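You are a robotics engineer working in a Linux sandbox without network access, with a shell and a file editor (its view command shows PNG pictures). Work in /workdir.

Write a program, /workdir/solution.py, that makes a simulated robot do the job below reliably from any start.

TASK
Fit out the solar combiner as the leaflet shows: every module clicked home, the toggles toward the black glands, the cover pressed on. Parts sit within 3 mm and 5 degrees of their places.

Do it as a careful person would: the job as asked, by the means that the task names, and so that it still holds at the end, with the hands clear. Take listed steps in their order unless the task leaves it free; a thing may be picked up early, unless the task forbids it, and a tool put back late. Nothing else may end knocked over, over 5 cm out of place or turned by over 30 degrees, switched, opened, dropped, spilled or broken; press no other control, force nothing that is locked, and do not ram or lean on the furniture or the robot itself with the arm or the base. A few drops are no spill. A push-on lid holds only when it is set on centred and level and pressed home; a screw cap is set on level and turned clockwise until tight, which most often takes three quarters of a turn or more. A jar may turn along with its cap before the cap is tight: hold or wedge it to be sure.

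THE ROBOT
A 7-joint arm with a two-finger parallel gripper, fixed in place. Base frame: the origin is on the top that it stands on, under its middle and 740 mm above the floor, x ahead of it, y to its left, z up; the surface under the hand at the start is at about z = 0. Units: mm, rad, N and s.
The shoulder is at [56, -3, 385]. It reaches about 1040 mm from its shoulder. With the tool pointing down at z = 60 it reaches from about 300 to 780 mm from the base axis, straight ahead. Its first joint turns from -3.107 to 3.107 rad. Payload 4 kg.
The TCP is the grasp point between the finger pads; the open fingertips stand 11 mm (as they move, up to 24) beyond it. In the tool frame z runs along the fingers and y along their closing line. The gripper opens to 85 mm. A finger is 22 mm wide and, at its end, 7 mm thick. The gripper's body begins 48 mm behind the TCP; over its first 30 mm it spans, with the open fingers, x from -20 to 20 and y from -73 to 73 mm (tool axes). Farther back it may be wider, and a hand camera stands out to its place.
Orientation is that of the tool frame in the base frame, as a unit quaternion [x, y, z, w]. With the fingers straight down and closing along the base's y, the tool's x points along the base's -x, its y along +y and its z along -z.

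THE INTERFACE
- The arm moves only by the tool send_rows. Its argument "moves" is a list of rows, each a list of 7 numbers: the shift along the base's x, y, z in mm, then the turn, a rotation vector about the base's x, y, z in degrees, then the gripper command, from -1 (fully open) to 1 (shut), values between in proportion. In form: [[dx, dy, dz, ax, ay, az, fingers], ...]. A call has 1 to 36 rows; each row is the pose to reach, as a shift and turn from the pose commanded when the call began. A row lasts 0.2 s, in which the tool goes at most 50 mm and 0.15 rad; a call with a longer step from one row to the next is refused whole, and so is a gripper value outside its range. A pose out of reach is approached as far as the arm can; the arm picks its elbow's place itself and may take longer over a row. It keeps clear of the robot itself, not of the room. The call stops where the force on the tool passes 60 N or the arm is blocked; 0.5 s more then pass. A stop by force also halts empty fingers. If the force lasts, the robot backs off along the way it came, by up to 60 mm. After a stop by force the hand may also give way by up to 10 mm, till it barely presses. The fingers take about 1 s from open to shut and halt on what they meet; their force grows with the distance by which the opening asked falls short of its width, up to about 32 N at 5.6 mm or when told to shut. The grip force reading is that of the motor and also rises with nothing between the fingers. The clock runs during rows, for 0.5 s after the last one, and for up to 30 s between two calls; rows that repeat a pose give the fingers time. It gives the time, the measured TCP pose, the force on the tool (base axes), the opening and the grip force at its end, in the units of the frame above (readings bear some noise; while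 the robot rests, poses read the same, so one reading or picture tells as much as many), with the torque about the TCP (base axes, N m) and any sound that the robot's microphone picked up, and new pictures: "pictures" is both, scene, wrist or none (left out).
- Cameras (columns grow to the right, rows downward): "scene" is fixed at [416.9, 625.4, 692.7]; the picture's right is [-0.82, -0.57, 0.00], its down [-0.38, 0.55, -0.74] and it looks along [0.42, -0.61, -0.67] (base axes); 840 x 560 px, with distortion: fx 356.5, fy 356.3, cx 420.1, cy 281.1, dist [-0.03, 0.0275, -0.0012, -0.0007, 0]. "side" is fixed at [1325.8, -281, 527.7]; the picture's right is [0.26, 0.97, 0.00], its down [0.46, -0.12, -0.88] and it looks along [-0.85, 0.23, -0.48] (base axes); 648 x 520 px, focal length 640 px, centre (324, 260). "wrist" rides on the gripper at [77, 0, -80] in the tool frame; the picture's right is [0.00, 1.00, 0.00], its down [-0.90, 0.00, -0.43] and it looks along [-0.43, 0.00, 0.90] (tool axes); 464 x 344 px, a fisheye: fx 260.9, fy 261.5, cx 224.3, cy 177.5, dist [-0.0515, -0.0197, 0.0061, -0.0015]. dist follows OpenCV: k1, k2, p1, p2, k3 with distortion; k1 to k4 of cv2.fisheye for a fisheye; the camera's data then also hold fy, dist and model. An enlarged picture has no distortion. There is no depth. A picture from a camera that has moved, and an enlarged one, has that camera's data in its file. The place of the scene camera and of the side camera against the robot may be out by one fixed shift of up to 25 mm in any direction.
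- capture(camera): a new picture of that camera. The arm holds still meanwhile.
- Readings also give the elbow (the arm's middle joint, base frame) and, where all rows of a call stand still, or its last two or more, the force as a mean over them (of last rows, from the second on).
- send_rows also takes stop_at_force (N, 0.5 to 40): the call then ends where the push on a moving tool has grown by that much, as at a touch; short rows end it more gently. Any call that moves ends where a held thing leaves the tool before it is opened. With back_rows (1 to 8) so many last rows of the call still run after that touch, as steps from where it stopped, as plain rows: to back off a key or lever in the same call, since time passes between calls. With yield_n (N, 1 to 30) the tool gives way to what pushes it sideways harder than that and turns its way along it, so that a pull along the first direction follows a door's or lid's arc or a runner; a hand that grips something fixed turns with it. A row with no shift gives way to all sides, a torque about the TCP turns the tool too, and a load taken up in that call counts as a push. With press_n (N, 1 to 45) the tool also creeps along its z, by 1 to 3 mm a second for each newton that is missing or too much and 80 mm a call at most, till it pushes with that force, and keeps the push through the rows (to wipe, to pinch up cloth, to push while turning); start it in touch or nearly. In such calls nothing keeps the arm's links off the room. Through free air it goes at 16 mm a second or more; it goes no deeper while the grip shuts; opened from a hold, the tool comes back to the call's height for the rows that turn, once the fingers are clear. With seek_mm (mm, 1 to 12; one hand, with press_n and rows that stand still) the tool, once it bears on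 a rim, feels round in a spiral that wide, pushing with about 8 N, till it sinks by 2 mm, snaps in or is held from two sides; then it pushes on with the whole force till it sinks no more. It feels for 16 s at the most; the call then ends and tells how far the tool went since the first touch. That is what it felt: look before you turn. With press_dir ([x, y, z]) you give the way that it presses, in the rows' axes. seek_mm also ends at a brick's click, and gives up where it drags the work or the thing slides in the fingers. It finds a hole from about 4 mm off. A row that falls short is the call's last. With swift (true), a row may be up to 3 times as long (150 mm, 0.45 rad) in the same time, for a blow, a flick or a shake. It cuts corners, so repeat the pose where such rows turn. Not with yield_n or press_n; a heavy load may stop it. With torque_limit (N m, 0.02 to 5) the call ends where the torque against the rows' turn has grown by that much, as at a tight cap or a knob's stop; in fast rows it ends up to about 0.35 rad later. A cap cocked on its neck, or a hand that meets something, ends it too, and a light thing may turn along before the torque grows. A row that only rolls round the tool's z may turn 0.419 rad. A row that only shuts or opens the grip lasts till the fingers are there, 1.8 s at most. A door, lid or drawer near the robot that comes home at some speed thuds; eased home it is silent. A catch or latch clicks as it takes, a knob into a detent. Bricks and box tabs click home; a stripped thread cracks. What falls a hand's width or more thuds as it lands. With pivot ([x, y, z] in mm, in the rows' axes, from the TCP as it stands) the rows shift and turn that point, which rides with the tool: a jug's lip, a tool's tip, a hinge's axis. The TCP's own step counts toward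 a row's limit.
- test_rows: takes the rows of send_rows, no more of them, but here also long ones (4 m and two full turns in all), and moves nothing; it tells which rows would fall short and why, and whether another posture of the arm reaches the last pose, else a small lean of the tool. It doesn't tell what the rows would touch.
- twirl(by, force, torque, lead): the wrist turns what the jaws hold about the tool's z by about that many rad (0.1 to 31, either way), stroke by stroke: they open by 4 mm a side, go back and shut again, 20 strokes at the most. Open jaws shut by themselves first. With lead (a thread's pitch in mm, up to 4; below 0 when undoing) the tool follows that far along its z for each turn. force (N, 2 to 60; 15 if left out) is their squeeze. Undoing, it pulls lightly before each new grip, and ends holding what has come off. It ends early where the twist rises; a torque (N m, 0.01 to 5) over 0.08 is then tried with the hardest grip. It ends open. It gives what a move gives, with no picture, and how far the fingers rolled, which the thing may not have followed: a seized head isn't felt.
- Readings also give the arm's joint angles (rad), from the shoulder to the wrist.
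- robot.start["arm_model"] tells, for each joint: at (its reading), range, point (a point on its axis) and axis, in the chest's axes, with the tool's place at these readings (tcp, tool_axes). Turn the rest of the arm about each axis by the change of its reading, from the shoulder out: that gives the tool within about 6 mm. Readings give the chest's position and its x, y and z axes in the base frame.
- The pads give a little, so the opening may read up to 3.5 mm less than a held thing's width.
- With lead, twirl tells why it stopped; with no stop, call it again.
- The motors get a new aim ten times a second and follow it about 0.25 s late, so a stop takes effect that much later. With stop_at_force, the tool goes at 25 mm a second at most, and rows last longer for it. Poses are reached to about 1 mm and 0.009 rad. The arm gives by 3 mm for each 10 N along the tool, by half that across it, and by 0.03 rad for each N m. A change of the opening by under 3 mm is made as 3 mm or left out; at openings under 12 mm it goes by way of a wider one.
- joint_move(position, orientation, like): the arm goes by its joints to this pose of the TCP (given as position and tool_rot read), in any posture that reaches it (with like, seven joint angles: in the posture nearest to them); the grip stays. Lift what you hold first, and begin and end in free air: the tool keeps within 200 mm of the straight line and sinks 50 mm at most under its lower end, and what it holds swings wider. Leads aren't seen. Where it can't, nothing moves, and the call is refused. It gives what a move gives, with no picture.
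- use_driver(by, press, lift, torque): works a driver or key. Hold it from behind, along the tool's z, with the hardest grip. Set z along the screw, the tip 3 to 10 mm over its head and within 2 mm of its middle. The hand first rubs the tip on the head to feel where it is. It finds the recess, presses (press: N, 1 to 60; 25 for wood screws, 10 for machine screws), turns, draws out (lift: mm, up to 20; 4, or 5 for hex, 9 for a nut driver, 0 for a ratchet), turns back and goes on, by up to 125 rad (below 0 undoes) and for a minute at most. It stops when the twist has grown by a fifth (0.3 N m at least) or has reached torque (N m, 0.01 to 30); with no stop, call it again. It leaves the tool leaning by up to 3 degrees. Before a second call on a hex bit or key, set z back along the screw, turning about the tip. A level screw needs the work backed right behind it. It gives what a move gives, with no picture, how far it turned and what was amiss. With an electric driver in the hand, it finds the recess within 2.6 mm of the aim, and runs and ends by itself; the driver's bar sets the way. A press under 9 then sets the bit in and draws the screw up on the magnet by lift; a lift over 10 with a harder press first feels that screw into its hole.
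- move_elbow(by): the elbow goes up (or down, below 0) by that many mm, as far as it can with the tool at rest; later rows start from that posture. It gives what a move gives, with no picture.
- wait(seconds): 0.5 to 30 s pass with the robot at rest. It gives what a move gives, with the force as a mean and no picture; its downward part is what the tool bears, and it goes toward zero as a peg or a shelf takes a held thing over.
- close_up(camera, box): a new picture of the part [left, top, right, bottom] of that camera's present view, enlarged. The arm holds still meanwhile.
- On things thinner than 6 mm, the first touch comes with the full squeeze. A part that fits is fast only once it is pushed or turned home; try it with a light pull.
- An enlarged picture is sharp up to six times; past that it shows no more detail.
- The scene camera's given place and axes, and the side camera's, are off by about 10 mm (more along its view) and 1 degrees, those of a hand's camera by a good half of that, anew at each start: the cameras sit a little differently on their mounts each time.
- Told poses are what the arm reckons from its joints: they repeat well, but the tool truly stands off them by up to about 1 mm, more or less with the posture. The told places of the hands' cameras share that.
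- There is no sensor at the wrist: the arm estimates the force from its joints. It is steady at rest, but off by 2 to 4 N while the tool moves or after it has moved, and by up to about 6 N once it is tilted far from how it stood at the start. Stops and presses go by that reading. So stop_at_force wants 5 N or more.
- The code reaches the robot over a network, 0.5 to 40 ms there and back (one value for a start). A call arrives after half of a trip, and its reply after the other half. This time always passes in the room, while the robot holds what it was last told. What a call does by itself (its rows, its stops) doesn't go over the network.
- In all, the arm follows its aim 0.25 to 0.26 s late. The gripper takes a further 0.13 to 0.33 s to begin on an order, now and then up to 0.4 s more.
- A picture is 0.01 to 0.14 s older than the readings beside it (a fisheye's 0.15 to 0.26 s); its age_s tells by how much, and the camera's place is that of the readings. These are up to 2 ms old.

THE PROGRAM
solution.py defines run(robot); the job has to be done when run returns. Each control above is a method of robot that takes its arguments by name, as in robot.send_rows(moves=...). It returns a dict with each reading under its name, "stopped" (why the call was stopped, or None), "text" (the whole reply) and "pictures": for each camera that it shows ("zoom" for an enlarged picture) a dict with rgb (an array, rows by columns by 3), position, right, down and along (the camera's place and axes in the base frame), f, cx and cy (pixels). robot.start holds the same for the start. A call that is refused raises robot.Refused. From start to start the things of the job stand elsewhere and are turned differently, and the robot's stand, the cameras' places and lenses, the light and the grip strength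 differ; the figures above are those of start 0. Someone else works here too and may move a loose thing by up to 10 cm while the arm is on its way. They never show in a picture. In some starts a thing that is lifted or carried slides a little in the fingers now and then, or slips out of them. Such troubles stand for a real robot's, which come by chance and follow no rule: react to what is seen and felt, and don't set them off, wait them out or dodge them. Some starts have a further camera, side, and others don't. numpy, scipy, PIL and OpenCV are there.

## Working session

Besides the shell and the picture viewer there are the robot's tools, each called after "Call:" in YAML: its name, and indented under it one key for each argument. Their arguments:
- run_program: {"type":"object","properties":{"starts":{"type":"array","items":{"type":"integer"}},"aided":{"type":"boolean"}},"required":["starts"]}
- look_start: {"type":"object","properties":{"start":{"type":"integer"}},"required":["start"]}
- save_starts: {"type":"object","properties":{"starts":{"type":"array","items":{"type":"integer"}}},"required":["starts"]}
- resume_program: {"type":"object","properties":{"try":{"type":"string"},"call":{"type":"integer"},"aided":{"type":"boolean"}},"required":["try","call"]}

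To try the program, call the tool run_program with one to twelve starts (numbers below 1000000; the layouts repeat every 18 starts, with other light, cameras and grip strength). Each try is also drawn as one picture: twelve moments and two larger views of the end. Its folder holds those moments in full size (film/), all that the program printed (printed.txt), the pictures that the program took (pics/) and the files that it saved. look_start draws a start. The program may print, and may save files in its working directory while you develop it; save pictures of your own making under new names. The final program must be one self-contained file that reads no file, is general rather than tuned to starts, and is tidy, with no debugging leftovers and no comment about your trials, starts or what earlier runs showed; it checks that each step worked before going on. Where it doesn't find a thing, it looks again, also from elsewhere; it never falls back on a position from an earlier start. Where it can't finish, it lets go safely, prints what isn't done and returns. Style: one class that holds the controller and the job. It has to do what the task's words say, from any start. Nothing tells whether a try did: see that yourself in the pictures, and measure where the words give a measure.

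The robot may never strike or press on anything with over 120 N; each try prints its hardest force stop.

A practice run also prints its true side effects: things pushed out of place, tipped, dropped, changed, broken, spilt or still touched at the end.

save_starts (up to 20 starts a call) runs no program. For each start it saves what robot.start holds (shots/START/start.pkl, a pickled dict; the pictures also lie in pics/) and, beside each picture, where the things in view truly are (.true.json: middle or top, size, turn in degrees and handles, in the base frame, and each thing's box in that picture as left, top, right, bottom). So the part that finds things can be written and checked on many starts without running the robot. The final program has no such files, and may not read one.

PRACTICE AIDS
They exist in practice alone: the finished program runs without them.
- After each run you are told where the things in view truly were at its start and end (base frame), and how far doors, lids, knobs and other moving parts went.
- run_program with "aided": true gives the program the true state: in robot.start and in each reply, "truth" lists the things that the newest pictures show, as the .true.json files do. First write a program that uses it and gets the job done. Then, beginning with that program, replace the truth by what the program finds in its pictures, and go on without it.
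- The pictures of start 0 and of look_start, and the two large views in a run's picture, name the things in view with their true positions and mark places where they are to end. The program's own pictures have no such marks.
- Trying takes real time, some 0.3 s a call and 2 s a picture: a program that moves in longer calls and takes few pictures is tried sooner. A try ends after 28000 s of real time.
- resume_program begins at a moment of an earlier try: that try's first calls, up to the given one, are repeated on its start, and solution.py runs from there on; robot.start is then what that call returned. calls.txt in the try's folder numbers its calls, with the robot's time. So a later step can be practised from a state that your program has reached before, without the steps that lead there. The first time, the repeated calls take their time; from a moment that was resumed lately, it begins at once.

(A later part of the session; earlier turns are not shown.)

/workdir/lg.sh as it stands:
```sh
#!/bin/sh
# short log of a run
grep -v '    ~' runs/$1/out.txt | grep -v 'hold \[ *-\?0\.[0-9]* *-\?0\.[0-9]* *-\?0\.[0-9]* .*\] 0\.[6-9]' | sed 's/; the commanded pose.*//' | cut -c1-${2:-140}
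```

```bash
cd /workdir; cat src/p4.py
```

```text
# ---------------------------------------------------------------- the job

SEATS = [*[('breaker', shift(x, 0, 7.3)) for x in (-67, -49, -31, -13)], ('isolator', shift(14, 0, 7.3)),
         ('surge base', shift(50, 0, 7.3)), ('cartridge', shift(41, 0, 29.4)), ('cartridge', shift(59, 0, 29.4)),
         ('end stop', shift(72.5, 0, 7.3)), ('cover', shift(0, 0, 25.2))]
FIRST_TOUCH = {'cartridge': 6, 'cover': 6}
SQUEEZE = 9.0
MARGINS = (3.0, 1.0, 0.0, -0.8)
WORK_AREA = (580, 380)
SEARCH_GRIDS = (((-320, -130), (-320, 120), (-100, 120), (-100, -130), (120, -130), (120, 120), (320, 120),
                 (320, -130)),
                ((450, -150), (450, 150), (220, 200), (220, 0), (220, -220), (0, -220), (0, 200), (-220, 200),
                 (-220, 0), (-220, -220), (-470, -150), (-470, 150)))
SEARCH_SLANTS = ((0, 0), (0.35, 0.35), (-0.35, 0.35), (0, -0.45))
CHECK_SLANTS = ((-0.4, 0.3), (-0.2, -0.4), (0, 0), (0.3, 0.3))
ROUND_VIEWS = ((0, 0), (0, 0.5), (-0.35, 0.35), (-0.5, 0), (-0.35, -0.35), (0, -0.5), (0.35, -0.35), (0.5, 0),
               (0.35, 0.35))
CALIBRATION_VIEWS = ((-150, 5, 270, 0), (-90, -10, 270, 100), (-70, -32, 290, 0), (-10, -5, 290, -120),
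                     (0, 15, 270, 0), (10, -5, 290, 120), (70, -32, 290, 0), (90, -10, 270, -100), (150, 5, 270, 0))


class Trouble(Exception):
    """A step went wrong; it may be tried again after a new look."""

    def __init__(self, text, tries=1):
        super().__init__(text)
        self.tries = tries


class Fitter:
    """Drives the arm and fits out the box."""

    def __init__(self, robot):
        self.robot = robot
        self.reading = robot.start
        self.aim = self.tool
        self.width = FULLY_OPEN
        self.lens = robot.start['pictures']['wrist']
        self.camera = inv(self.tool) @ make_view(self.lens).pose
        self.mount = np.eye(4)
        self.box = self.area = None
        self.seats = [Part(kind, pose) for kind, pose in SEATS]
        self.leaflet, self.loose, self.seated, self.hints, self.failures, self.dragged = [], [], [], [], [], []
        self.held = self.grip = self.attempt = None
        self.clicked = False
        self.fixed = placed(STAND, np.eye(4))

    # ------------------------------------------------------------ moving

    @property
    def tool(self):
        return frame(Rotation.from_quat(self.reading['tool_rot']).as_matrix(), self.reading['position'])

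    @property
    def joints(self):
        return np.array(self.reading['joint angles'])

    def move(self, goal, step=30.0, hold=1, **options):
        """Goes straight to a pose; tells whether it got there without a stop."""
        change = np.r_[goal[:3, 3] - self.aim[:3, 3], rotvec(goal[:3, :3] @ self.aim[:3, :3].T)]
        count = int(np.ceil(max(np.linalg.norm(change[:3]) / step, np.linalg.norm(change[3:]) / 5, 1)))
        rows = [[*(change * min(k / count, 1)).tolist(), 1 - 2 * self.width / FULLY_OPEN]
                for k in range(1, min(count + hold, 36) + 1)]
        self.reading = self.robot.send_rows(moves=rows, **options)
        self.clicked |= any(sound in str(self.reading.get('heard')) for sound in ('snap', 'click'))
        arrived = count <= 36 and not self.reading['stopped'] and 'short' not in self.reading['text']
        self.aim = goal if arrived else self.tool
        return arrived

    def creep(self, goal, force=12.0):
        """Goes slowly to a pose where nothing should be in the way."""
        if not self.move(goal, stop_at_force=force):
            raise Trouble(f"the hand did not get through ({self.reading['stopped']})")

    def set_fingers(self, width):
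        self.width = float(np.clip(width, 0, FULLY_OPEN))
        self.move(self.aim, hold=0)

    def travel_room(self, q, tool=None):
        """The gap round the arm and its load in a posture, when all that is on the table counts as tall."""
        tool = links(q)[2] if tool is None else tool
        moving = np.r_[forearm(q), placed(np.r_[HAND_BODY, fingers(0, FULLY_OPEN)], tool)]
        if self.held:
            moving = np.r_[moving, placed(BLOCKS[self.held.kind], tool @ self.held.pose)]
        table = placed(blocks((-2000, 2000, -2000, 2000, -100, CARRY_HEIGHT - 20)), np.eye(4))
        return clearance(moving, np.r_[self.fixed, table])

    def route(self, goal):
        """Postures to pass by joint moves so that the arm keeps clear, ending at the goal; or None."""
        def detours(pose, q):
            yield 0, []
            for rise in (50, 130, 240):
                for higher in itertools.islice(raised(pose, rise), 1):
                    yield 60 + rise + 60 * abs(posture(higher) - q).max(), [posture(higher)]
                yield 90 + rise, [q - np.eye(7)[1] * rise / 500]

        start, end = self.joints, posture(goal)
        ways = sorted(itertools.product(detours(self.aim, start), detours(goal, end)), key=lambda w: w[0][0] + w[1][0])
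        tightest = min(self.travel_room(start), self.travel_room(end)) - 4
        for margin, ((_, first), (_, second)) in itertools.product((18, 8), ways):
            legs = list(itertools.pairwise([start, *first, *second, end]))
            if all(self.travel_room(q) >= min(margin, tightest)
                   for a, b in legs for q in np.linspace(a, b, 3 + int(abs(a - b).max() / 0.15))[1:]):
                return [q for a, b in legs for q in self.split(a, b) + [b]]
        return None

    def split(self, start, end):
        """Stops on a joint move that keep each leg so short and straight that the robot needs no way of its own."""
        path = np.array([links(q)[2][:3, 3] for q in np.linspace(start, end, 9)])
        bow = np.linalg.norm(path - np.linspace(path[0], path[-1], 9), axis=1).max()
        if abs(end - start).max() < 1.2 and bow < 150 and path[:, 2].min() > min(path[0, 2], path[-1, 2]) - 35:
            return []
        half = (start + end) / 2
        return self.split(start, half) + [half] + self.split(half, end)

    def leg(self, q, halvings=3):
        """One joint move; where the robot finds no way, two shorter ones, and at last a straight one."""
        pose = links(q)[2]
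        try:
            self.reading = self.robot.joint_move(position=pose[:3, 3].tolist(), like=q.tolist(),
                                                 orientation=Rotation.from_matrix(pose[:3, :3]).as_quat().tolist())
            self.aim = pose
        except self.robot.Refused:
            if halvings:
                self.leg(0.55 * self.joints + 0.45 * q, halvings - 1)
                return self.leg(q, halvings - 1)
            self.move(pose, step=15, hold=3)
        if self.reading['stopped'] or np.linalg.norm(self.tool[:3, 3] - pose[:3, 3]) > 8:
            self.aim = self.tool
            raise Trouble(f"the arm did not get there ({self.reading['stopped']})")

    def travel(self, goal):
        """Goes through free air to a pose above all that is on the table."""
        stops = None if posture(goal) is None else self.route(goal)
        if stops is None:
            raise Trouble('no free way for the arm')
        for q in stops:
            self.leg(q)

    # ------------------------------------------------------------ looking

    def picture(self, point, radius):
        """An enlarged wrist picture round a point, with the hand, the stand and the leaflet as its screens."""
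        self.reading = self.robot.wait(seconds=0.5)
        local = apply(inv(self.tool @ self.camera @ self.mount), point)
        angle = np.arctan2(np.hypot(*local[:2]), local[2])
        centre = np.array([self.lens['cx'], self.lens['cy']]) + self.lens['f'] * angle * unit(local[:2] + 1e-9)
        half = self.lens['f'] * np.arctan2(radius, np.linalg.norm(local))
        size = self.lens['rgb'].shape[1::-1]
        centre = np.clip(centre, 30, np.array(size) - 30)
        box = np.r_[np.maximum(centre - half, 0), np.minimum(centre + half, size)].astype(int).tolist()
        view = make_view(self.robot.close_up(camera='wrist', box=box)['pictures']['zoom'])
        view.pose = view.told @ self.mount
        opening = np.clip(self.reading['opening'], 0, FULLY_OPEN)
        view.screens = [(fingers(opening, opening + 2), self.tool), (STAND, np.eye(4)), *self.leaflet]
        return view

    def viewpoint(self, point, yaw, tilt, distance):
        """The tool pose from which the camera sees a point in the part of its picture above the fingers."""
        pose = turn(z=yaw) @ turn(y=tilt) @ DOWN
        sight = pose[:3, :3] @ unit(np.array([-0.18, 0, 1]))
        return shift(*(point - distance * sight - apply(pose, self.camera[:3, 3]))) @ pose, sight

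    def look(self, point, radius, distance, sight=-UP):
        """Takes a picture of a point, as nearly along the sight as the arm can."""
        now = self.joints
        options = []
        for yaw, tilt, extra in itertools.product(range(0, 360, 20), (-55, -40, -25, -10, 5, 20, 35), (0, 90)):
            pose, line = self.viewpoint(np.array(point, float), yaw, tilt, distance + extra)
            q = posture(pose)
            if q is not None:
                off = np.arccos(np.clip(line @ sight, -1, 1))
                options.append((6 * off + 0.25 * abs(q - now).max() + 0.01 * (extra + abs(tilt)), q, pose))
        options = (pose for _, q, pose in sorted(options, key=lambda o: o[0]) if self.travel_room(q, pose) >= 20)
        for pose in itertools.islice(options, 4):
            try:
                self.travel(pose)
                return self.picture(point, radius)
            except Trouble:
                continue
        raise Trouble('no place to look from')

    def box_guesses(self):
        """Places where the box may be: as the fixed cameras see it, then all over the table."""
        for camera in ('scene', 'side'):
            if camera in self.robot.start['pictures']:
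                height, width = self.robot.start['pictures'][camera]['rgb'].shape[:2]
                view = make_view(self.robot.close_up(camera=camera, box=[0, 0, width, height])['pictures']['zoom'])
                view.screens = [(STAND, np.eye(4))]
                found = match(view, gains(view), 'box', ['upright'], np.array([450, 0, 15.0]), 550, 5,
                              range(0, 360, 6), ring=20)
                yield found[0][1][:3, 3]
        for angle in (0, 25, -25, 50, -50, 75, -75):
            yield apply(turn(z=angle), [480, 0, 0]) + SHOULDER * [1, 1, 0]

    def find_box(self):
        """Finds the box, and from views all round it also how the wrist camera truly sits."""
        self.leaflet = []
        for guess in self.box_guesses():
            try:
                view = self.look(guess + 15 * UP, 200, 460)
            except Trouble:
                continue
            box, support = box_in(view, guess + 15 * UP, 120, range(0, 360, 4))
            if support > 0.45 and abs(right_way_round(view, box)) > 0.3:
                break
        else:
            raise Trouble('the box was not found')
        self.box = box @ turn(z=0 if right_way_round(view, box) > 0 else 180)
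        room = self.fixed
        behind = self.look(apply(self.box, [0, 220, 0]), 330, 500, unit(0.4 * self.box[:3, 1] - UP))
        self.find_leaflet(behind, room)
        centre, views, poses = self.box[:3, 3] * [1, 1, 0] + 15 * UP, [], []
        for roll, tilt, distance, aside in CALIBRATION_VIEWS:
            pose = self.viewpoint(centre, heading(centre - SHOULDER) + roll, tilt, distance)[0] @ shift(y=aside)
            if posture(pose) is None or self.travel_room(posture(pose), pose) < 20:
                continue
            try:
                self.travel(pose)
            except Trouble:
                continue
            view = self.picture(centre, 135)
            seen, support = box_in(view, centre, 35, heading(self.box[:3, 0]) + np.arange(-3, 3.1, 1))
            if support > 0.45:
                views.append(view)
                poses.append(seen)
        if len(views) < 3:
            raise Trouble('too few good views of the box')
        self.mount, self.box = calibrate(views, poses)
        self.seats = [Part(kind, self.box @ pose) for kind, pose in SEATS]
        behind.pose = behind.told @ self.mount
        self.find_leaflet(behind, room)

    def find_leaflet(self, view, room):
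        """Adds the leaning leaflet and the wall behind it to the room's obstacles."""
        votes = {name: value * (outline(view, BLOCKS['box'], self.box) == 0) for name, value in gains(view).items()}
        _, foot = match(view, votes, 'leaflet foot', ['upright'], apply(self.box, [0, 260, 0]), 200, 5,
                        heading(self.box[:3, 0]) + np.arange(-40, 41, 2))[0]
        tiles = blocks(*[(x, x + 55, -6, 60, z, z + 56) for x in range(-220, 220, 55) for z in range(-6, 330, 56)])
        self.leaflet = [(tiles, foot @ turn(x=-33))]
        wall = apply(inv(self.box) @ foot, [(-210, 195, 0), (210, 195, 0)])[:, 1].max()
        self.fixed = np.r_[room, placed(blocks((-220, 220, -8, 150, -20, 330)), foot @ turn(x=-33)),
                           placed(blocks((-2000, 2000, wall, wall + 500, 0, 2000)), self.box)]

    def in_area(self, point):
        return (abs(apply(inv(self.box), point)[:2]) < WORK_AREA).all()

    def note(self, view, suspect=None):
        """Brings the list of loose parts up to date with a view."""
        before, found = self.loose, scan(view, self.loose, self.standing(), suspect)
        self.loose = [part for part in found if self.in_area(part.centre)]
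        self.hints += [part.centre for part in before if part not in self.loose]

    def missing(self, known=None):
        return Counter(self.unfitted()) - Counter(part.kind for part in (self.loose if known is None else known))

    def slant(self, x, y):
        """A line of sight that leans from straight down by so much along the box's axes."""
        return unit(self.box[:3, :3] @ [x, y, -1])

    def study(self, point):
        """Looks at a place from all round for missing parts, also for such as lean or lie on something."""
        views, before, sure = [], self.loose, self.loose
        for x, y in ROUND_VIEWS:
            if self.missing(sure):
                with suppress(Trouble):
                    views.append(self.look(point, 150, 330, self.slant(x, y)))
                    self.note(views[-1])
                    sure = [part for part in self.loose if part in before or part.merit > SURE_MATCH]
        fixed = [Part('box', self.box), *self.seated]
        for kind in self.missing(sure) if len(views) > 2 else ():
            part = locate(views, kind, fixed, sure, self.seat(kind).pose)
            if part and (part.astray or kind in self.missing()):
                self.loose = settle(self.loose, part)

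    def search(self):
        """Looks for the missing parts: where they last were, all over the table, and at whatever is odd there."""
        studied = []

        def study_new(points):
            new = (point for point in points if all(np.linalg.norm(point - other) > 60 for other in studied))
            for point in itertools.islice(new, 4):
                studied.append(point)
                self.study(point)

        study_new(self.hints[::-1])
        for lean, grid in zip(SEARCH_SLANTS, itertools.cycle(SEARCH_GRIDS)):
            riddles = []
            for x, y in grid:
                if self.missing():
                    with suppress(Trouble):
                        view = self.look(apply(self.box, [x, y, 20]), 200, 400, self.slant(*lean))
                        self.note(view)
                        riddles += [riddle for riddle in view.riddles if self.in_area(riddle[1])]
            if self.area is not None:
                study_new([apply(self.box, [0, 0, 20])])
            study_new(point for _, point in sorted(riddles, key=lambda riddle: -riddle[0]))
        self.hints = []

    def inspect(self, part):
        """Works out anew from close by how a part lies; a window or a notch may only show from the side."""
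        point, sights = part.centre, [-UP]
        if part.kind == 'cartridge' and rest_of(part.pose) != 'upright':
            sights = [unit(apply(turn(z=heading(part.pose[:3, 2]) + yaw), [-1, 0, -1])) for yaw in (25, 205, 115, 295)]
        elif part.kind == 'end stop' and rest_of(part.pose) not in ('left', 'right'):
            sights = [unit(side * part.pose[:3, 0] - UP) for side in (-0.7, 0.7)]
        for sight in sights:
            self.note(self.look(point, 150 if part.kind == 'cover' else 95, 270, sight), suspect=part)
            part = next((other for other in self.loose if np.linalg.norm(other.centre - point) < 25), part)
            part.inspected = True
            if part in self.loose and part.marked:
                break
```

```bash
cd /workdir; cat src/p5.py
```

```text
    # ------------------------------------------------------------ planning

    def standing(self, ignored=None):
        """The box and what is fitted in it, as screens."""
        return [(BLOCKS['box'], self.box), *(solid(part) for part in self.seated if part is not ignored)]

    def obstacles(self, *ignored):
        parts = [part for part in self.loose + self.seated if part not in ignored]
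        return np.concatenate([self.fixed, placed(BLOCKS['box'], self.box), *map(bulk, parts)])

    def modules(self):
        """The room that the modules will take in the box."""
        return placed(blocks((-76, 77, -40, 40, 7, 52), (-76, 68, -23, 23, 52, 78)), self.box)

    def unfitted(self):
        return [seat.kind for seat in self.seats if seat not in self.seated]

    def seat(self, kind):
        """A part of this kind as it would sit in the first free place for it."""
        return min((seat for seat in self.seats if seat.kind == kind), key=lambda seat: seat in self.seated)

    def worn_out(self, tool):
        """Whether a handling with the tool at about this pose has twice brought no progress."""
        return sum(near(tool, failed, 10, 12) for failed in self.failures) >= 2

    def free_spots(self, kind, obstacles):
        """Roomy places in easy reach, between things that are known to stand on the table."""
        radius = np.linalg.norm(corners(BLOCKS[kind])[..., :2], axis=2).max()
        low, high = self.area + [[radius / 2], [-radius / 2]]
        rated = []
        for place in itertools.product(np.arange(low[0], high[0], 30), np.arange(low[1], high[1], 30), [0]):
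            x, y, _ = apply(self.box, place)
            reach = np.hypot(x - SHOULDER[0], y)
            if 330 < reach < 690:
                room = clearance(placed(blocks((-1, 1, -1, 1, 0, 80)), shift(x, y)), obstacles, radius + 90)
                failed = sum(np.hypot(*(tool[:2, 3] - (x, y))) < 50 for tool in self.failures)
                rated.append((room - 0.15 * abs(reach - 520) - 40 * failed, (x, y)))
        spots = []
        for _, spot in sorted(rated, reverse=True):
            if len(spots) < 10 and all(np.hypot(*np.subtract(spot, other)) > 55 for other in spots):
                spots.append(spot)
        return spots

    def good_stage(self, kind, grip, rest, spots, obstacles, q, margin):
        """A pose to put a gripped part in from which it can be taken further; or None."""
        later = np.r_[obstacles, self.modules()]
        return next((pose for pose in stages(kind, grip, rest, spots, obstacles, q, margin)
                     if workable(kind, pose, self.seat(kind).pose, later)), None)

    def plan_fitting(self, part, margin, ignored=()):
        """A grip in which a part can go straight to its seat; or None."""
        if rest_of(part.pose) == 'upright':
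            for pose, grip in ways_to_seat(part.kind, part.pose, self.seat(part.kind).pose,
                                           self.obstacles(part, *ignored), margin):
                if not self.worn_out(pose @ grip.pose):
                    part.pose = pose
                    return SimpleNamespace(part=part, grip=grip, rest=None)
        return None

    def plan_staging(self, part, margin, ignored=()):
        """A grip in which a part can be turned toward upright, or else just moved to a better place; or None."""
        obstacles, rest = self.obstacles(part, *ignored), rest_of(part.pose)
        spots = self.free_spots(part.kind, obstacles)
        for new_rest in better_rests(rest) + [rest]:
            for grip in carrying_grips(part.kind, rest, new_rest):
                tool = part.pose @ grip.pose
                if access(part.kind, part.pose, grip, obstacles, margin) and not self.worn_out(tool):
                    if self.good_stage(part.kind, grip, new_rest, spots, obstacles, posture(tool), 8) is not None:
                        return SimpleNamespace(part=part, grip=grip, rest=new_rest)
        return None

    def plan_salvage(self, part, margin):
        """Any grip in which a part can be taken, however it lies, and set down in a handier way; or None."""
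        obstacles = self.obstacles(part)
        spots = self.free_spots(part.kind, obstacles)
        for grip in itertools.islice(any_grips(part.kind, part.pose, obstacles, margin), 700):
            tool, rests = part.pose @ grip.pose, rests_for(part.kind, grip, 1.5)
            if rests and not self.worn_out(tool) and access(part.kind, part.pose, grip, obstacles, margin):
                for rest in rests:
                    if self.good_stage(part.kind, grip, rest, spots, obstacles, posture(tool), 8) is not None:
                        return SimpleNamespace(part=part, grip=grip, rest=rest)
        return None

    def plan_clearing(self, part, margin):
        """A way to move a neighbour that keeps the hand from a part; or None."""
        close = sorted((other for other in self.loose if other is not part),
                       key=lambda other: clearance(bulk(other), bulk(part), 200))[:3]
        for count in (1, 2, 3):
            for group in itertools.combinations(close, count):
                if self.plan_fitting(part, margin, group) or self.plan_staging(part, margin, group):
                    plan = next(filter(None, (self.plan_staging(other, margin) for other in group)), None)
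                    if plan:
                        return plan
        return None

    def plan_ahead(self, kind):
        """A way to move a later part that the modules would hem in; or None."""
        for part in self.loose:
            if part.kind != kind and clearance(bulk(part), self.modules(), 120) < 120:
                later = np.r_[self.obstacles(*self.loose), self.modules()]
                grips = carrying_grips(part.kind, rest_of(part.pose), rest_of(part.pose))
                if not any(access(part.kind, part.pose, grip, later, 4) for grip in grips):
                    plan = self.plan_staging(part, 3.0)
                    if plan:
                        return plan
        return None

    def plan(self, parts, planners):
        """The first handling of one of the parts that a planner finds, if it can with room to spare."""
        for margin, planner, part in itertools.product(MARGINS, planners, parts):
            plan = planner(part, margin)
            if plan:
                return plan
        if parts[0].inspected:
            self.nudge(parts[0])
        else:
            self.inspect(parts[0])
        raise Trouble(f'no way to take the {parts[0].kind} as it lay', tries=2)

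    # ------------------------------------------------------------ handling

    def confirm(self, part, planned, grip, radius):
        """Looks that the part is still where it was and that the way to it is still free."""
        self.note(self.picture(part.centre, radius))
        centre = shift(*middle(part.kind))
        if part not in self.loose or not near(part.pose @ centre, planned @ centre, 6, 12):
            raise Trouble(f'the {part.kind} is not where it was')
        obstacles = self.obstacles(part)
        if clearance(placed(np.r_[HAND_BODY, fingers(grip.width, self.width)], part.pose @ grip.pose), obstacles) < -2:
            raise Trouble(f'something is in the way to the {part.kind}')

    def pick(self, part, grip):
        """Takes a part and lifts it above everything else; one that has fallen into the box may need a firm pull."""
        planned, self.attempt = part.pose, part.pose @ grip.pose
        way = next(filter(None, (access(part.kind, planned, grip, self.obstacles(part), gap) for gap in MARGINS)))
        self.travel(way.above)
        self.set_fingers(way.opening)
        self.confirm(part, planned, grip, 160)
        self.creep(part.pose @ grip.pose @ shift(z=-STANDOFF))
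        self.confirm(part, planned, grip, 100)
        tool = part.pose @ grip.pose
        self.loose.remove(part)
        self.hints.append(part.centre)
        self.creep(tool @ shift(z=5 - STANDOFF))
        self.creep(tool)
        self.set_fingers(grip.width - SQUEEZE)
        if not -4.5 < self.reading['opening'] - grip.width < 3.5:
            raise Trouble(f'the fingers did not close on the {part.kind} as they should')
        self.hints.pop()
        self.held, self.grip = Part(part.kind, inv(self.tool) @ part.pose, marked=part.marked), grip
        self.creep(shift(*(way.lifted - planned @ grip.pose)[:3, 3]) @ tool, 30 if part.astray else 20)
        self.creep(way.above, 20)
        self.check_hold(first=True)

    def nudge(self, part):
        """Drags a part that the fingers cannot get round a little, so that it may come to lie better."""
        self.loose.remove(part)
        self.hints.append(part.centre)
        self.failures = []
        ways = (way for way in drags(part.kind, part.pose, self.obstacles())
                if not any(np.linalg.norm((way[1] - end)[:3, 3]) < 12 for end in self.dragged))
        start, end = next(ways, (None, None))
        if start is not None:
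            self.dragged.append(end)
            self.travel(shift(z=CARRY_HEIGHT + 10) @ start)
            self.set_fingers(0)
            self.creep(shift(z=8) @ start)
            self.move(shift(z=-2) @ start, step=2, stop_at_force=5)
            self.move(end, step=3, stop_at_force=14)
            self.rise()
            self.set_fingers(FULLY_OPEN)

    def holding(self):
        return self.reading['opening'] > self.width + 3.5

    def check_hold(self, first=False):
        """Looks how the part sits in the fingers: as it was taken, slid down, or knocked askew."""
        kind, expected, axes = self.held.kind, self.tool @ self.held.pose, self.tool[:3, :3]
        view = self.picture(apply(expected, middle(kind)), 150 if kind == 'cover' else 75)
        if not self.holding():
            raise Trouble(f'the {kind} slipped out')
        lower = [shift(z=-slide) @ expected for slide in (0, 6, 12, 18)]
        guesses = [(0.0, fit(view, kind, expected, (0.5, 0.4, 0.3, 0.15, 0.3, 0.15), axes=axes)),
                   *[(0.08, fit(view, kind, pose, (0.5, 0.5, 2.5, 0.3, 0.3, 0.3))) for pose in lower[1:]],
                   *[(0.2, fit(view, kind, pose, (3, 0.4, 3, 0.3, 4, 0.3), axes=axes)) for pose in lower]]
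        doubt, (pose, self.held.merit) = max(guesses, key=lambda guess: guess[1][1] - guess[0])
        if first or doubt:
            self.held.pose = inv(self.tool) @ pose
        return view

    def put_down(self, rest):
        """Sets the held part on a free spot: in that rest and handy for the next step, or else as it can."""
        kind, obstacles = self.held.kind, self.obstacles()
        grip = SimpleNamespace(pose=inv(self.held.pose), width=self.grip.width)
        spots = self.free_spots(kind, obstacles)
        rests = sorted(rests_for(kind, grip, 0), key=lambda name: name != rest)
        options = itertools.chain(
            (self.good_stage(kind, grip, name, spots, obstacles, self.joints, 4) for name in rests),
            (pose for name in rests for pose in stages(kind, grip, name, spots, obstacles, self.joints, 1)))
        stage = next((pose for pose in options if pose is not None), None)
        if stage is None:
            raise Trouble(f'no place for the {kind}')
        way, self.attempt = access(kind, stage, grip, obstacles, 1), stage @ grip.pose
        self.travel(way.above)
        self.check_hold()
        self.creep(shift(z=LIFT) @ stage @ inv(self.held.pose))
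        self.creep(shift(z=20) @ stage @ inv(self.held.pose))
        self.check_hold()
        self.move(shift(z=-4.5) @ stage @ inv(self.held.pose), step=3, stop_at_force=6)
        if not self.holding() or apply(self.tool, self.held.centre)[2] > apply(stage, middle(kind))[2] + 4:
            raise Trouble(f'the {kind} did not get down to the table')
        self.set_fingers(way.opening)
        known = self.held.marked or kind in ('surge base', 'cover')
        part, self.held = Part(kind, stage, GOOD_MATCH, marked=self.held.marked, inspected=known), None
        self.loose.append(part)
        self.creep(self.aim @ shift(z=-STANDOFF))
        self.note(self.picture(part.centre, 100))
        self.creep(way.above)

    def press(self, lean):
        """Pushes down, harder and harder and with a lean to one side, till there is a click, and eases off."""
        give, start = compliance(self.joints), self.tool
        for load in (6, 12, 17, 22, 27, 32, 38):
            if self.clicked:
                break
            self.move(shift(*give @ (lean - load * UP)) @ start, hold=2)
        self.move(shift(*give @ (-14 * UP)) @ self.tool, hold=2)
        self.move(self.tool)

    def push_home(self):
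        """Lowers the held part into its seat, from a little beside its neighbour, and presses it in."""
        kind = self.held.kind
        seat = self.seat(kind).pose
        aside = 4 if clearance(placed(BLOCKS[kind], seat @ shift(4, 0, 11)), self.obstacles()) > 0 else 0
        level = {'cover': 20, 'cartridge': 34}.get(kind, 18)
        self.attempt = None

        def at(x, y, z):
            return seat @ shift(x, y, z) @ inv(self.held.pose)

        def check_grip():
            self.check_hold()
            if not near(inv(self.held.pose), self.grip.pose, 4, 4):
                raise Trouble(f'the {kind} has moved in the fingers')

        self.travel(at(aside, 0, CARRY_HEIGHT))
        check_grip()
        self.creep(at(aside, 0, level))
        for x, y in ((0, 0), (-1, 0), (-0.5, 0.8), (-0.5, -0.8), (1.2, 0)):
            check_grip()
            self.clicked = False
            for place, step in ((at(aside, y, 11), 30), (at(x, y, 9), 30), (at(x, y, -4), 1.5)):
                if not self.move(place, step, stop_at_force=7):
                    break
            if not self.holding():
                raise Trouble(f'the {kind} slipped out')
            if self.tool[2, 3] - at(0, 0, 0)[2, 3] < FIRST_TOUCH.get(kind, 1) + 2.5:
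                self.press(lean=-0.6 * aside * seat[:3, 0])
                if self.clicked and self.tool[2, 3] - at(0, 0, 0)[2, 3] < 3:
                    break
            self.creep(shift(z=at(0, 0, level)[2, 3] - self.tool[2, 3]) @ self.tool, 20)
            self.creep(at(aside, 0, level), 20)
        else:
            raise Trouble(f'the {kind} did not click home')
        self.leave_seated()

    def leave_seated(self):
        part, self.held = self.seat(self.held.kind), None
        self.seated.append(part)
        self.set_fingers(self.grip.width + 12)
        self.move(self.aim @ shift(z=-STANDOFF), stop_at_force=15)
        view = self.picture(*framing([part]))
        self.move(shift(z=CARRY_HEIGHT - STANDOFF) @ self.aim, stop_at_force=15)
        self.check_seats([part], view)

    def check_seats(self, parts, *views):
        """Looks, if need be from several sides, that fitted parts are in their places and the right way round."""
        more = (self.look(*framing(parts), 280, self.slant(x, y)) for x, y in CHECK_SLANTS)
        for view in itertools.chain(views, more):
            parts = [part for part in parts if not in_place(view, part, self.standing(part))]
            if not parts:
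                return
        self.seated = [part for part in self.seated if part not in parts]
        self.hints += [part.centre for part in parts]
        raise Trouble(f'the {parts[0].kind} is not in its place')

    def rise(self):
        """Lifts the hand and its load above all that is on the table; tells whether nothing held it back."""
        bottom = lowest(self.held.kind, self.tool @ self.held.pose) if self.held else apply(self.tool, [0, 0, 24])[2]
        higher = next(raised(self.aim, max(CARRY_HEIGHT + 10 - bottom, 0)), self.aim)
        return (self.move(shift(z=min(higher[2, 3] - self.aim[2, 3], LIFT)) @ self.aim, stop_at_force=20)
                and self.move(higher, stop_at_force=20))

    def recover(self):
        """Gets the hand clear and empty after a step went wrong; a part that is caught is left where it is."""
        self.aim = self.tool
        self.move(self.aim, hold=3)
        if self.held and self.holding() and self.rise():
            self.check_hold()
            return self.put_down(rest_of(self.tool @ self.held.pose))
        if self.held:
            self.hints.append(apply(self.tool, self.held.centre) * [1, 1, 0] + 20 * UP)
            self.held = None
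        if self.reading['grasp_force'] > 5:
            self.set_fingers(self.reading['opening'] + 12)
        if not self.rise():
            self.move(self.aim @ shift(z=-STANDOFF), stop_at_force=20)
            self.rise()

    # ------------------------------------------------------------ the steps

    def step(self):
        """One look or one handling toward fitting the next part; what has gone astray is put right first."""
        kind = self.unfitted()[0]
        if self.hints or all(part.kind != kind for part in self.loose):
            self.search()
        strays = sorted((part for part in self.loose if part.astray), key=lambda part: -part.centre[2])
        parts = sorted((part for part in self.loose if part.kind == kind),
                       key=lambda part: (TURNS_LEFT[rest_of(part.pose)], -part.merit))
        if strays:
            plan = self.plan(strays, [self.plan_salvage])
        elif parts:
            planners = self.plan_fitting, self.plan_staging, self.plan_clearing, self.plan_salvage
            plan = self.plan_ahead(kind) or self.plan(parts, planners)
        else:
            raise Trouble(f'the {kind} was not found', tries=15)
        if not plan.part.inspected and (plan.part.merit < 0.8 or not plan.part.marked):
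            return self.inspect(plan.part)
        if kind == 'cover' and not plan.rest:
            self.check_seats(self.seated)
        self.pick(plan.part, plan.grip)
        if plan.rest == rest_of(plan.part.pose):
            self.failures.append(self.attempt)
        if plan.rest:
            self.put_down(plan.rest)
        else:
            self.push_home()

    def survey(self):
        self.move(shift(z=max(0, 390 - self.aim[2, 3])) @ self.aim)
        self.find_box()
        self.search()
        footprints = [apply(part.pose, corners(BLOCKS[part.kind])) for part in self.loose + [Part('box', self.box)]]
        points = apply(inv(self.box), np.concatenate(footprints).reshape(-1, 3))[:, :2]
        self.area = np.array([points.min(0), points.max(0)])

    def persist(self, action, is_done, tries):
        """Repeats an action till its work is done, getting the hand clear and empty after each trouble."""
        troubled = False
        while tries > 0:
            try:
                self.attempt = None
                if troubled:
                    self.recover()
                troubled = False
                action()
                tries -= 1
            except (Trouble, self.robot.Refused) as trouble:
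                print(f'Trouble: {trouble}.')
                self.failures += [] if self.attempt is None else [self.attempt]
                troubled, tries = True, tries - getattr(trouble, 'tries', 1)
            if is_done() and not troubled:
                self.failures = []
                return True
        return False

    def let_go(self):
        """Lowers a part that found no place till it rests on something, opens the fingers and raises the hand."""
        if self.held:
            self.move(shift(z=-lowest(self.held.kind, self.tool @ self.held.pose)) @ self.aim, stop_at_force=6)
            self.set_fingers(self.grip.width + 12)
            self.held = None
        for higher in itertools.islice(raised(self.aim, max(250 - self.aim[2, 3], 0)), 1):
            self.move(higher, stop_at_force=20)

    def fit_out(self):
        """Does the whole job, as far as it can, and tells what is left."""
        if self.area is not None or self.persist(self.survey, lambda: self.area is not None, 3):
            for count in range(len(self.seated), len(SEATS)):
                if not self.persist(self.step, lambda: len(self.seated) > count, 30):
                    self.persist(self.recover, lambda: self.held is None, 3)
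                    break
        self.let_go()
        left = self.unfitted()
        print(f"Not fitted: {', '.join(left)}." if left else 'All parts have clicked home and the cover is on.')


def run(robot):
    Fitter(robot).fit_out()
```

```bash
cd /workdir; cat src/p3.py; ./lg.sh 050_start120 | grep -n -i -B6 -A6 "no free way" | head -80
```

```text
# ---------------------------------------------------------------- grips

CARRY_HEIGHT = 100.0
STANDOFF = 45.0
LIFT = 50.0
TURNS_LEFT = {'upright': 0, 'left': 1, 'right': 1, 'front': 1, 'back': 1, 'over': 2}

# The grip in which a part is pushed home: where the fingertips end, and the width between them.
FITTING_GRIPS = {'breaker': ((3.5, 0, 47), 45), 'isolator': ((0, 0, 47), 45), 'surge base': ((0, 0, 24), 80),
                 'cartridge': ((3.5, 0, 24.5), 45), 'end stop': ((7.5, 0, 25.7), 45), 'cover': ((0, 0, 65), 14)}

# Other places to grip a part: the axis of closing, the middle, the width and the lowest z for the fingers.
ZONES = {
    'breaker': [(1, (0, 0, 55), 45, 44), (0, (0, 0, 42), 17.6, -99), (1, (0, 0, 26), 80, -99),
                (2, (0, 36, 22), 44, -99), (2, (0, -36, 22), 44, -99)],
    'isolator': [(1, (0, 0, 55), 45, 44), (0, (0, 0, 42), 35.6, -99), (1, (0, 0, 26), 80, -99),
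                 (2, (0, 36, 22), 44, -99), (2, (0, -36, 22), 44, -99)],
    'surge base': [(1, (0, 0, 24), 80, -99), (0, (0, 0, 15), 35.6, -99), (2, (0, 31, 22), 44, -99),
                   (2, (0, -31, 22), 44, -99)],
    'cartridge': [(1, (0, 0, 23), 45, -99), (0, (0, 0, 23), 17.7, -99), (2, (0, 0, 21), 42, -99)],
    'end stop': [(1, (0, 0, 20), 45, -99), (0, (0, 0, 20), 9, -99), (2, (0, 0, 19), 28, -99)],
    'cover': [(1, (0, 0, 72), 14, 63), (0, (0, 0, 72), 50, 63)],
}


def grip_at(tips, along, closing, width):
    """A grip as the tool's pose in the part's frame and the width between the fingers."""
    axes = np.c_[np.cross(closing, along), closing, along]
    return SimpleNamespace(pose=frame(axes, tips - along * fingertip(width)), width=width)


def fitting_grips(kind):
    tips, width = FITTING_GRIPS[kind]
    return [grip_at(np.array(tips), -UP, np.array([0, side, 0]), width) for side in (-1, 1)]


@lru_cache(maxsize=None)
def carrying_grips(kind, rest, new_rest):
    """Grips for taking a part off the table in one rest and putting it back in another, best first."""
    ups = [np.rint(RESTS[name][2, :3]) for name in (rest, new_rest)]
    body, found = placed(BLOCKS[kind], np.eye(4)), []
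    for rank, (axis, centre, width, floor) in enumerate(ZONES[kind]):
        closing = np.eye(3)[axis]
        if any(up[axis] for up in ups):
            continue
        for angle in np.arange(-65, 66, 5):
            along = turn(*(closing * angle))[:3, :3] @ -ups[0]
            tilt = max(np.degrees(np.arccos(min(-along @ up, 1))) for up in ups)
            if tilt > 65.5:
                continue
            across = 11 * np.cross(closing, along)
            for depth in (9, 1, -7):
                tips = centre + depth * along
                for up, level in [(UP, floor + 0.7)] + [(up, (corners(BLOCKS[kind]) @ up).min()) for up in ups]:
                    tips = tips + up * max(0, level + 1.5 + abs(across @ up) - tips @ up)
                grips = [grip_at(tips, along, side * closing, width) for side in (-1, 1)]
                if clearance(placed(fingers(width + 1, width + 5), grips[0].pose), body) > 0:
                    found += [(tilt + 20 * rank, grip) for grip in grips]
                    break
    return [grip for _, grip in sorted(found, key=lambda item: item[0])]


def rests_for(kind, grip, margin):
    """The rests in which a part can be set down from a grip, the handiest first."""
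    rests = RESTS_TO_TRY[kind] if kind in (*ONE_WAY_ROUND, 'cover') else RESTS
    tools = {rest: resting(kind, rest, 0, (0, 0)) @ grip.pose for rest in rests}
    return [rest for rest, tool in tools.items()
            if tool[2, 2] < -0.38 and clearance(placed(fingers(grip.width, grip.width), tool), TABLE) >= margin]


def any_grips(kind, pose, obstacles, margin):
    """Grips wherever the fingers find room on a part, however it lies; steep, firm and balanced ones first."""
    down, faces, rated = -pose[2, :3], BLOCKS[kind][~np.isin(COLOURS[kind], ('glass', *MARKS))], []
    pad = np.array(list(itertools.product(np.arange(-10, 11, 2.5), np.arange(-18.75, 0, 2.5))))
    step = np.linalg.norm(middle(kind) - faces[:, 0].min(0)) / 18
    places = step * np.array(list(itertools.product(range(-15, 16), np.arange(-12, 9, 0.6))))
    for (rank, (axis, centre, width, _)), angle in itertools.product(enumerate(ZONES[kind]), range(-60, 61, 12)):
        closing = np.eye(3)[axis]
        along = turn(*(closing * angle))[:3, :3] @ unit(down - closing * down[axis] + 1e-9)
        if along @ down < 0.45:
            continue
        plane = np.array([np.cross(closing, along), along])
        points = centre + (places[:, None] + pad) @ plane
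        touch, blocked = ([inside(points + side * closing * (width / 2 + gap), faces) for side in (-1, 1)]
                          for gap in (-0.5, 1.5))
        for place, held, free in zip(places, np.all(touch, axis=0), ~np.any(blocked, axis=(0, 2))):
            if free and held.sum() >= 4:
                arm = centre + (place + pad[held].mean(0)) @ plane - middle(kind)
                cost = (np.degrees(np.arccos(min(along @ down, 1))) + 8 * rank - 12 * np.sqrt(min(held.sum(), 40))
                        + abs(np.cross(arm, down) @ closing) + 0.3 * np.linalg.norm(arm))
                rated.append((cost, centre + place @ plane, along, closing, width))
    body = placed(BLOCKS[kind], pose)
    nearby = np.r_[TABLE, obstacles[[clearance(block[None], body, 90) < 90 for block in obstacles]]]
    for _, tips, along, closing, width in sorted(rated, key=lambda item: item[0]):
        grips = [grip_at(tips, along, side * closing, width) for side in (-1, 1)]
        hand = placed(fingers(width + 1, width + 5), pose @ grips[0].pose)
        if clearance(hand, nearby, margin + 1) >= margin and clearance(hand, body, 1) > 0:
            for grip in grips:
                if clearance(placed(HAND_BODY, pose @ grip.pose), nearby, 9) > margin + 4:
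                    yield grip


def forearm(q):
    return placed(blocks((-48, 48, -55, 55, -45, FOREARM)), links(q)[1])


def raised(pose, rise):
    """Reachable poses that are higher by the rise, and if need be nearer or farther."""
    outward = unit((pose[:3, 3] - SHOULDER) * [1, 1, 0])
    poses = (shift(*(outward * reach + UP * rise)) @ pose for reach in (0, -25, 25, -50, 50, -90, 90))
    return (higher for higher in poses if posture(higher) is not None)


def access(kind, pose, grip, obstacles, margin):
    """How the hand gets at a part in a grip and away again: its opening, a first lift and a pose above; or None."""
    tool = pose @ grip.pose
    q, standoff = posture(tool), tool @ shift(z=-STANDOFF)

    def passable(*stops):
        for stop in stops:
            there = posture(stop)
            if there is None or abs(there - q).max() > 1.0:
                return False
            body = np.r_[placed(HAND_BODY, stop), forearm(there)]
            if clearance(body, TABLE) < 5 + margin / 4 or clearance(body, obstacles) < margin + 4:
                return False
        return True

    def fits(opening, *stops):
        return all(clearance(placed(fingers(grip.width, opening), stop), obstacles) >= margin for stop in stops)

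    way_in = tool, (tool + standoff) / 2, standoff
    if q is None or clearance(placed(fingers(grip.width, grip.width), tool), TABLE) < 0 or not passable(*way_in):
        return None
    openings = (min(grip.width + spare, FULLY_OPEN) for spare in (24, 14, 8, 5))
    opening = next((opening for opening in openings if fits(opening, *way_in)), None)
    if opening is None:
        return None
    touch = min(0, clearance(placed(BLOCKS[kind], pose), obstacles)) - 0.5
    for above, lifted in itertools.product(raised(tool, CARRY_HEIGHT + 10), (shift(z=LIFT) @ tool, standoff)):
        way_out = (tool + lifted) / 2, lifted, (lifted + above) / 2, above
        if (passable((standoff + above) / 2, *way_out) and fits(opening, (standoff + above) / 2, above)
                and fits(grip.width, *way_out)
                and all(clearance(placed(BLOCKS[kind], stop @ inv(grip.pose)), obstacles) > touch for stop in way_out)):
            return SimpleNamespace(opening=opening, lifted=lifted, above=above)
    return None


def ways_to_seat(kind, pose, seat, obstacles, margin):
    """A part's poses and grips in which it can go from there straight to its seat, best first."""
    options = []
    for taken, grip in itertools.product(alike(kind, pose), fitting_grips(kind)):
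        ends = [posture(place @ grip.pose) for place in (taken, seat, shift(z=CARRY_HEIGHT) @ seat)]
        if all(q is not None for q in ends) and abs(ends[1] - ends[2]).max() < 1.0:
            options.append((abs(ends[0] - ends[1]).max(), taken, grip))
    for _, taken, grip in sorted(options, key=lambda option: option[0]):
        if access(kind, taken, grip, obstacles, margin):
            yield taken, grip


def better_rests(rest):
    return [name for name in RESTS if TURNS_LEFT[name] == TURNS_LEFT[rest] - 1]


def workable(kind, pose, seat, obstacles):
    """Whether a part at this pose could be taken a step further with room to spare."""
    rest = rest_of(pose)
    if rest == 'upright':
        return any(ways_to_seat(kind, pose, seat, obstacles, 8))
    return any(access(kind, pose, grip, obstacles, 8)
               for new_rest in better_rests(rest) for grip in carrying_grips(kind, rest, new_rest)[:4])


def stages(kind, grip, rest, spots, obstacles, q, margin):
    """Poses at free spots to put a gripped part in, those first that keep the arm's posture near q."""
    for spot in spots:
        poses = [resting(kind, rest, yaw, spot) for yaw in range(0, 360, 30)]
        poses = [(pose, posture(pose @ grip.pose)) for pose in poses]
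        for pose, _ in sorted((p for p in poses if p[1] is not None), key=lambda p: abs(p[1] - q).sum()):
            if clearance(placed(BLOCKS[kind], pose), obstacles) > 15 and access(kind, pose, grip, obstacles, margin):
                yield pose


def drags(kind, pose, obstacles):
    """Where shut fingertips can start and end a short drag on top of a part; those toward more room first."""
    points = apply(pose, skin(kind)[0][~np.isin(skin(kind)[2], MARKS)])
    spot = points[np.argmax(points[:, 2] - 0.1 * np.linalg.norm(points - points.mean(0), axis=1))]
    ways = [apply(turn(z=angle), [15, 0, -3]) for angle in range(0, 360, 30)]
    column, hand = blocks((-1, 1, -1, 1, 0, 60)), np.r_[HAND_BODY, fingers(0, 0)]
    ways.sort(key=lambda way: 0.3 * abs(np.linalg.norm((spot + way - SHOULDER)[:2]) - 520)
              - clearance(placed(column, shift(*spot + way)), obstacles, 200))
    for way, aside, yaw in itertools.product(ways, (0, -4, 4, -8, 8), range(0, 360, 15)):
        start = shift(*spot) @ turn(z=yaw) @ DOWN @ shift(aside, 0, -fingertip(0))
        stops = shift(z=CARRY_HEIGHT + 10) @ start, shift(z=-2) @ start, shift(*way) @ start
        postures = [posture(stop) for stop in stops]
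        if all(q is not None and abs(q - postures[0]).max() < 1 for q in postures) and all(
                clearance(np.r_[placed(hand, stop), forearm(q)], np.r_[TABLE, obstacles]) > 1.5
                for stop, q in zip(stops, postures)):
            yield start, stops[2]


def compliance(q):
    """How far the tool gives under a force, in mm for each N, in a posture."""
    tip = links(q)[2][:3, 3]
    levers = np.array([links(q + 1e-3 * step)[2][:3, 3] - tip for step in np.eye(7)])
    return 0.83 * levers.T @ levers + 0.28 * np.eye(3)
135-[927 1565s] inspect end s:le(358,203)0.80
136-[930 1569s] PICK end s:le(359,202)0.91 w 45 tilt 0
137-[945 1596s] put_down left
138-[953 1608s]    stop stopped in row 9: the force on the tool changed by as much as was asked
139-[958 1616s] inspect end s:le(99,508)0.89
140-[961 1619s] PICK end s:le(99,508)0.91 w 45 tilt 45
141:Trouble: no free way for the arm.
142-[964 1623s] PICK end s:le(99,508)0.91 w 45 tilt 45
143:Trouble: no free way for the arm.
144-[967 1626s] PICK end s:le(99,508)0.91 w 45 tilt 45
145:Trouble: no free way for the arm.
146-[970 1630s] PICK end s:le(99,508)0.91 w 45 tilt 45
147:Trouble: no free way for the arm.
148-[973 1633s] PICK end s:le(99,508)0.91 w 45 tilt 30
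149:Trouble: no free way for the arm.
150-[976 1636s] PICK end s:le(99,508)0.91 w 45 tilt 30
151:Trouble: no free way for the arm.
152-[979 1640s] PICK end s:le(99,508)0.91 w 45 tilt 0
153-[993 1660s] put_down left
154-[1001 1671s]    stop stopped in row 10: the force on the tool changed by as much as was asked
155-[1006 1680s] inspect end s:le(158,508)0.87
156-[1009 1682s] PICK end s:le(158,508)0.91 w 45 tilt 45
157-[1023 1705s] put_down upright
```

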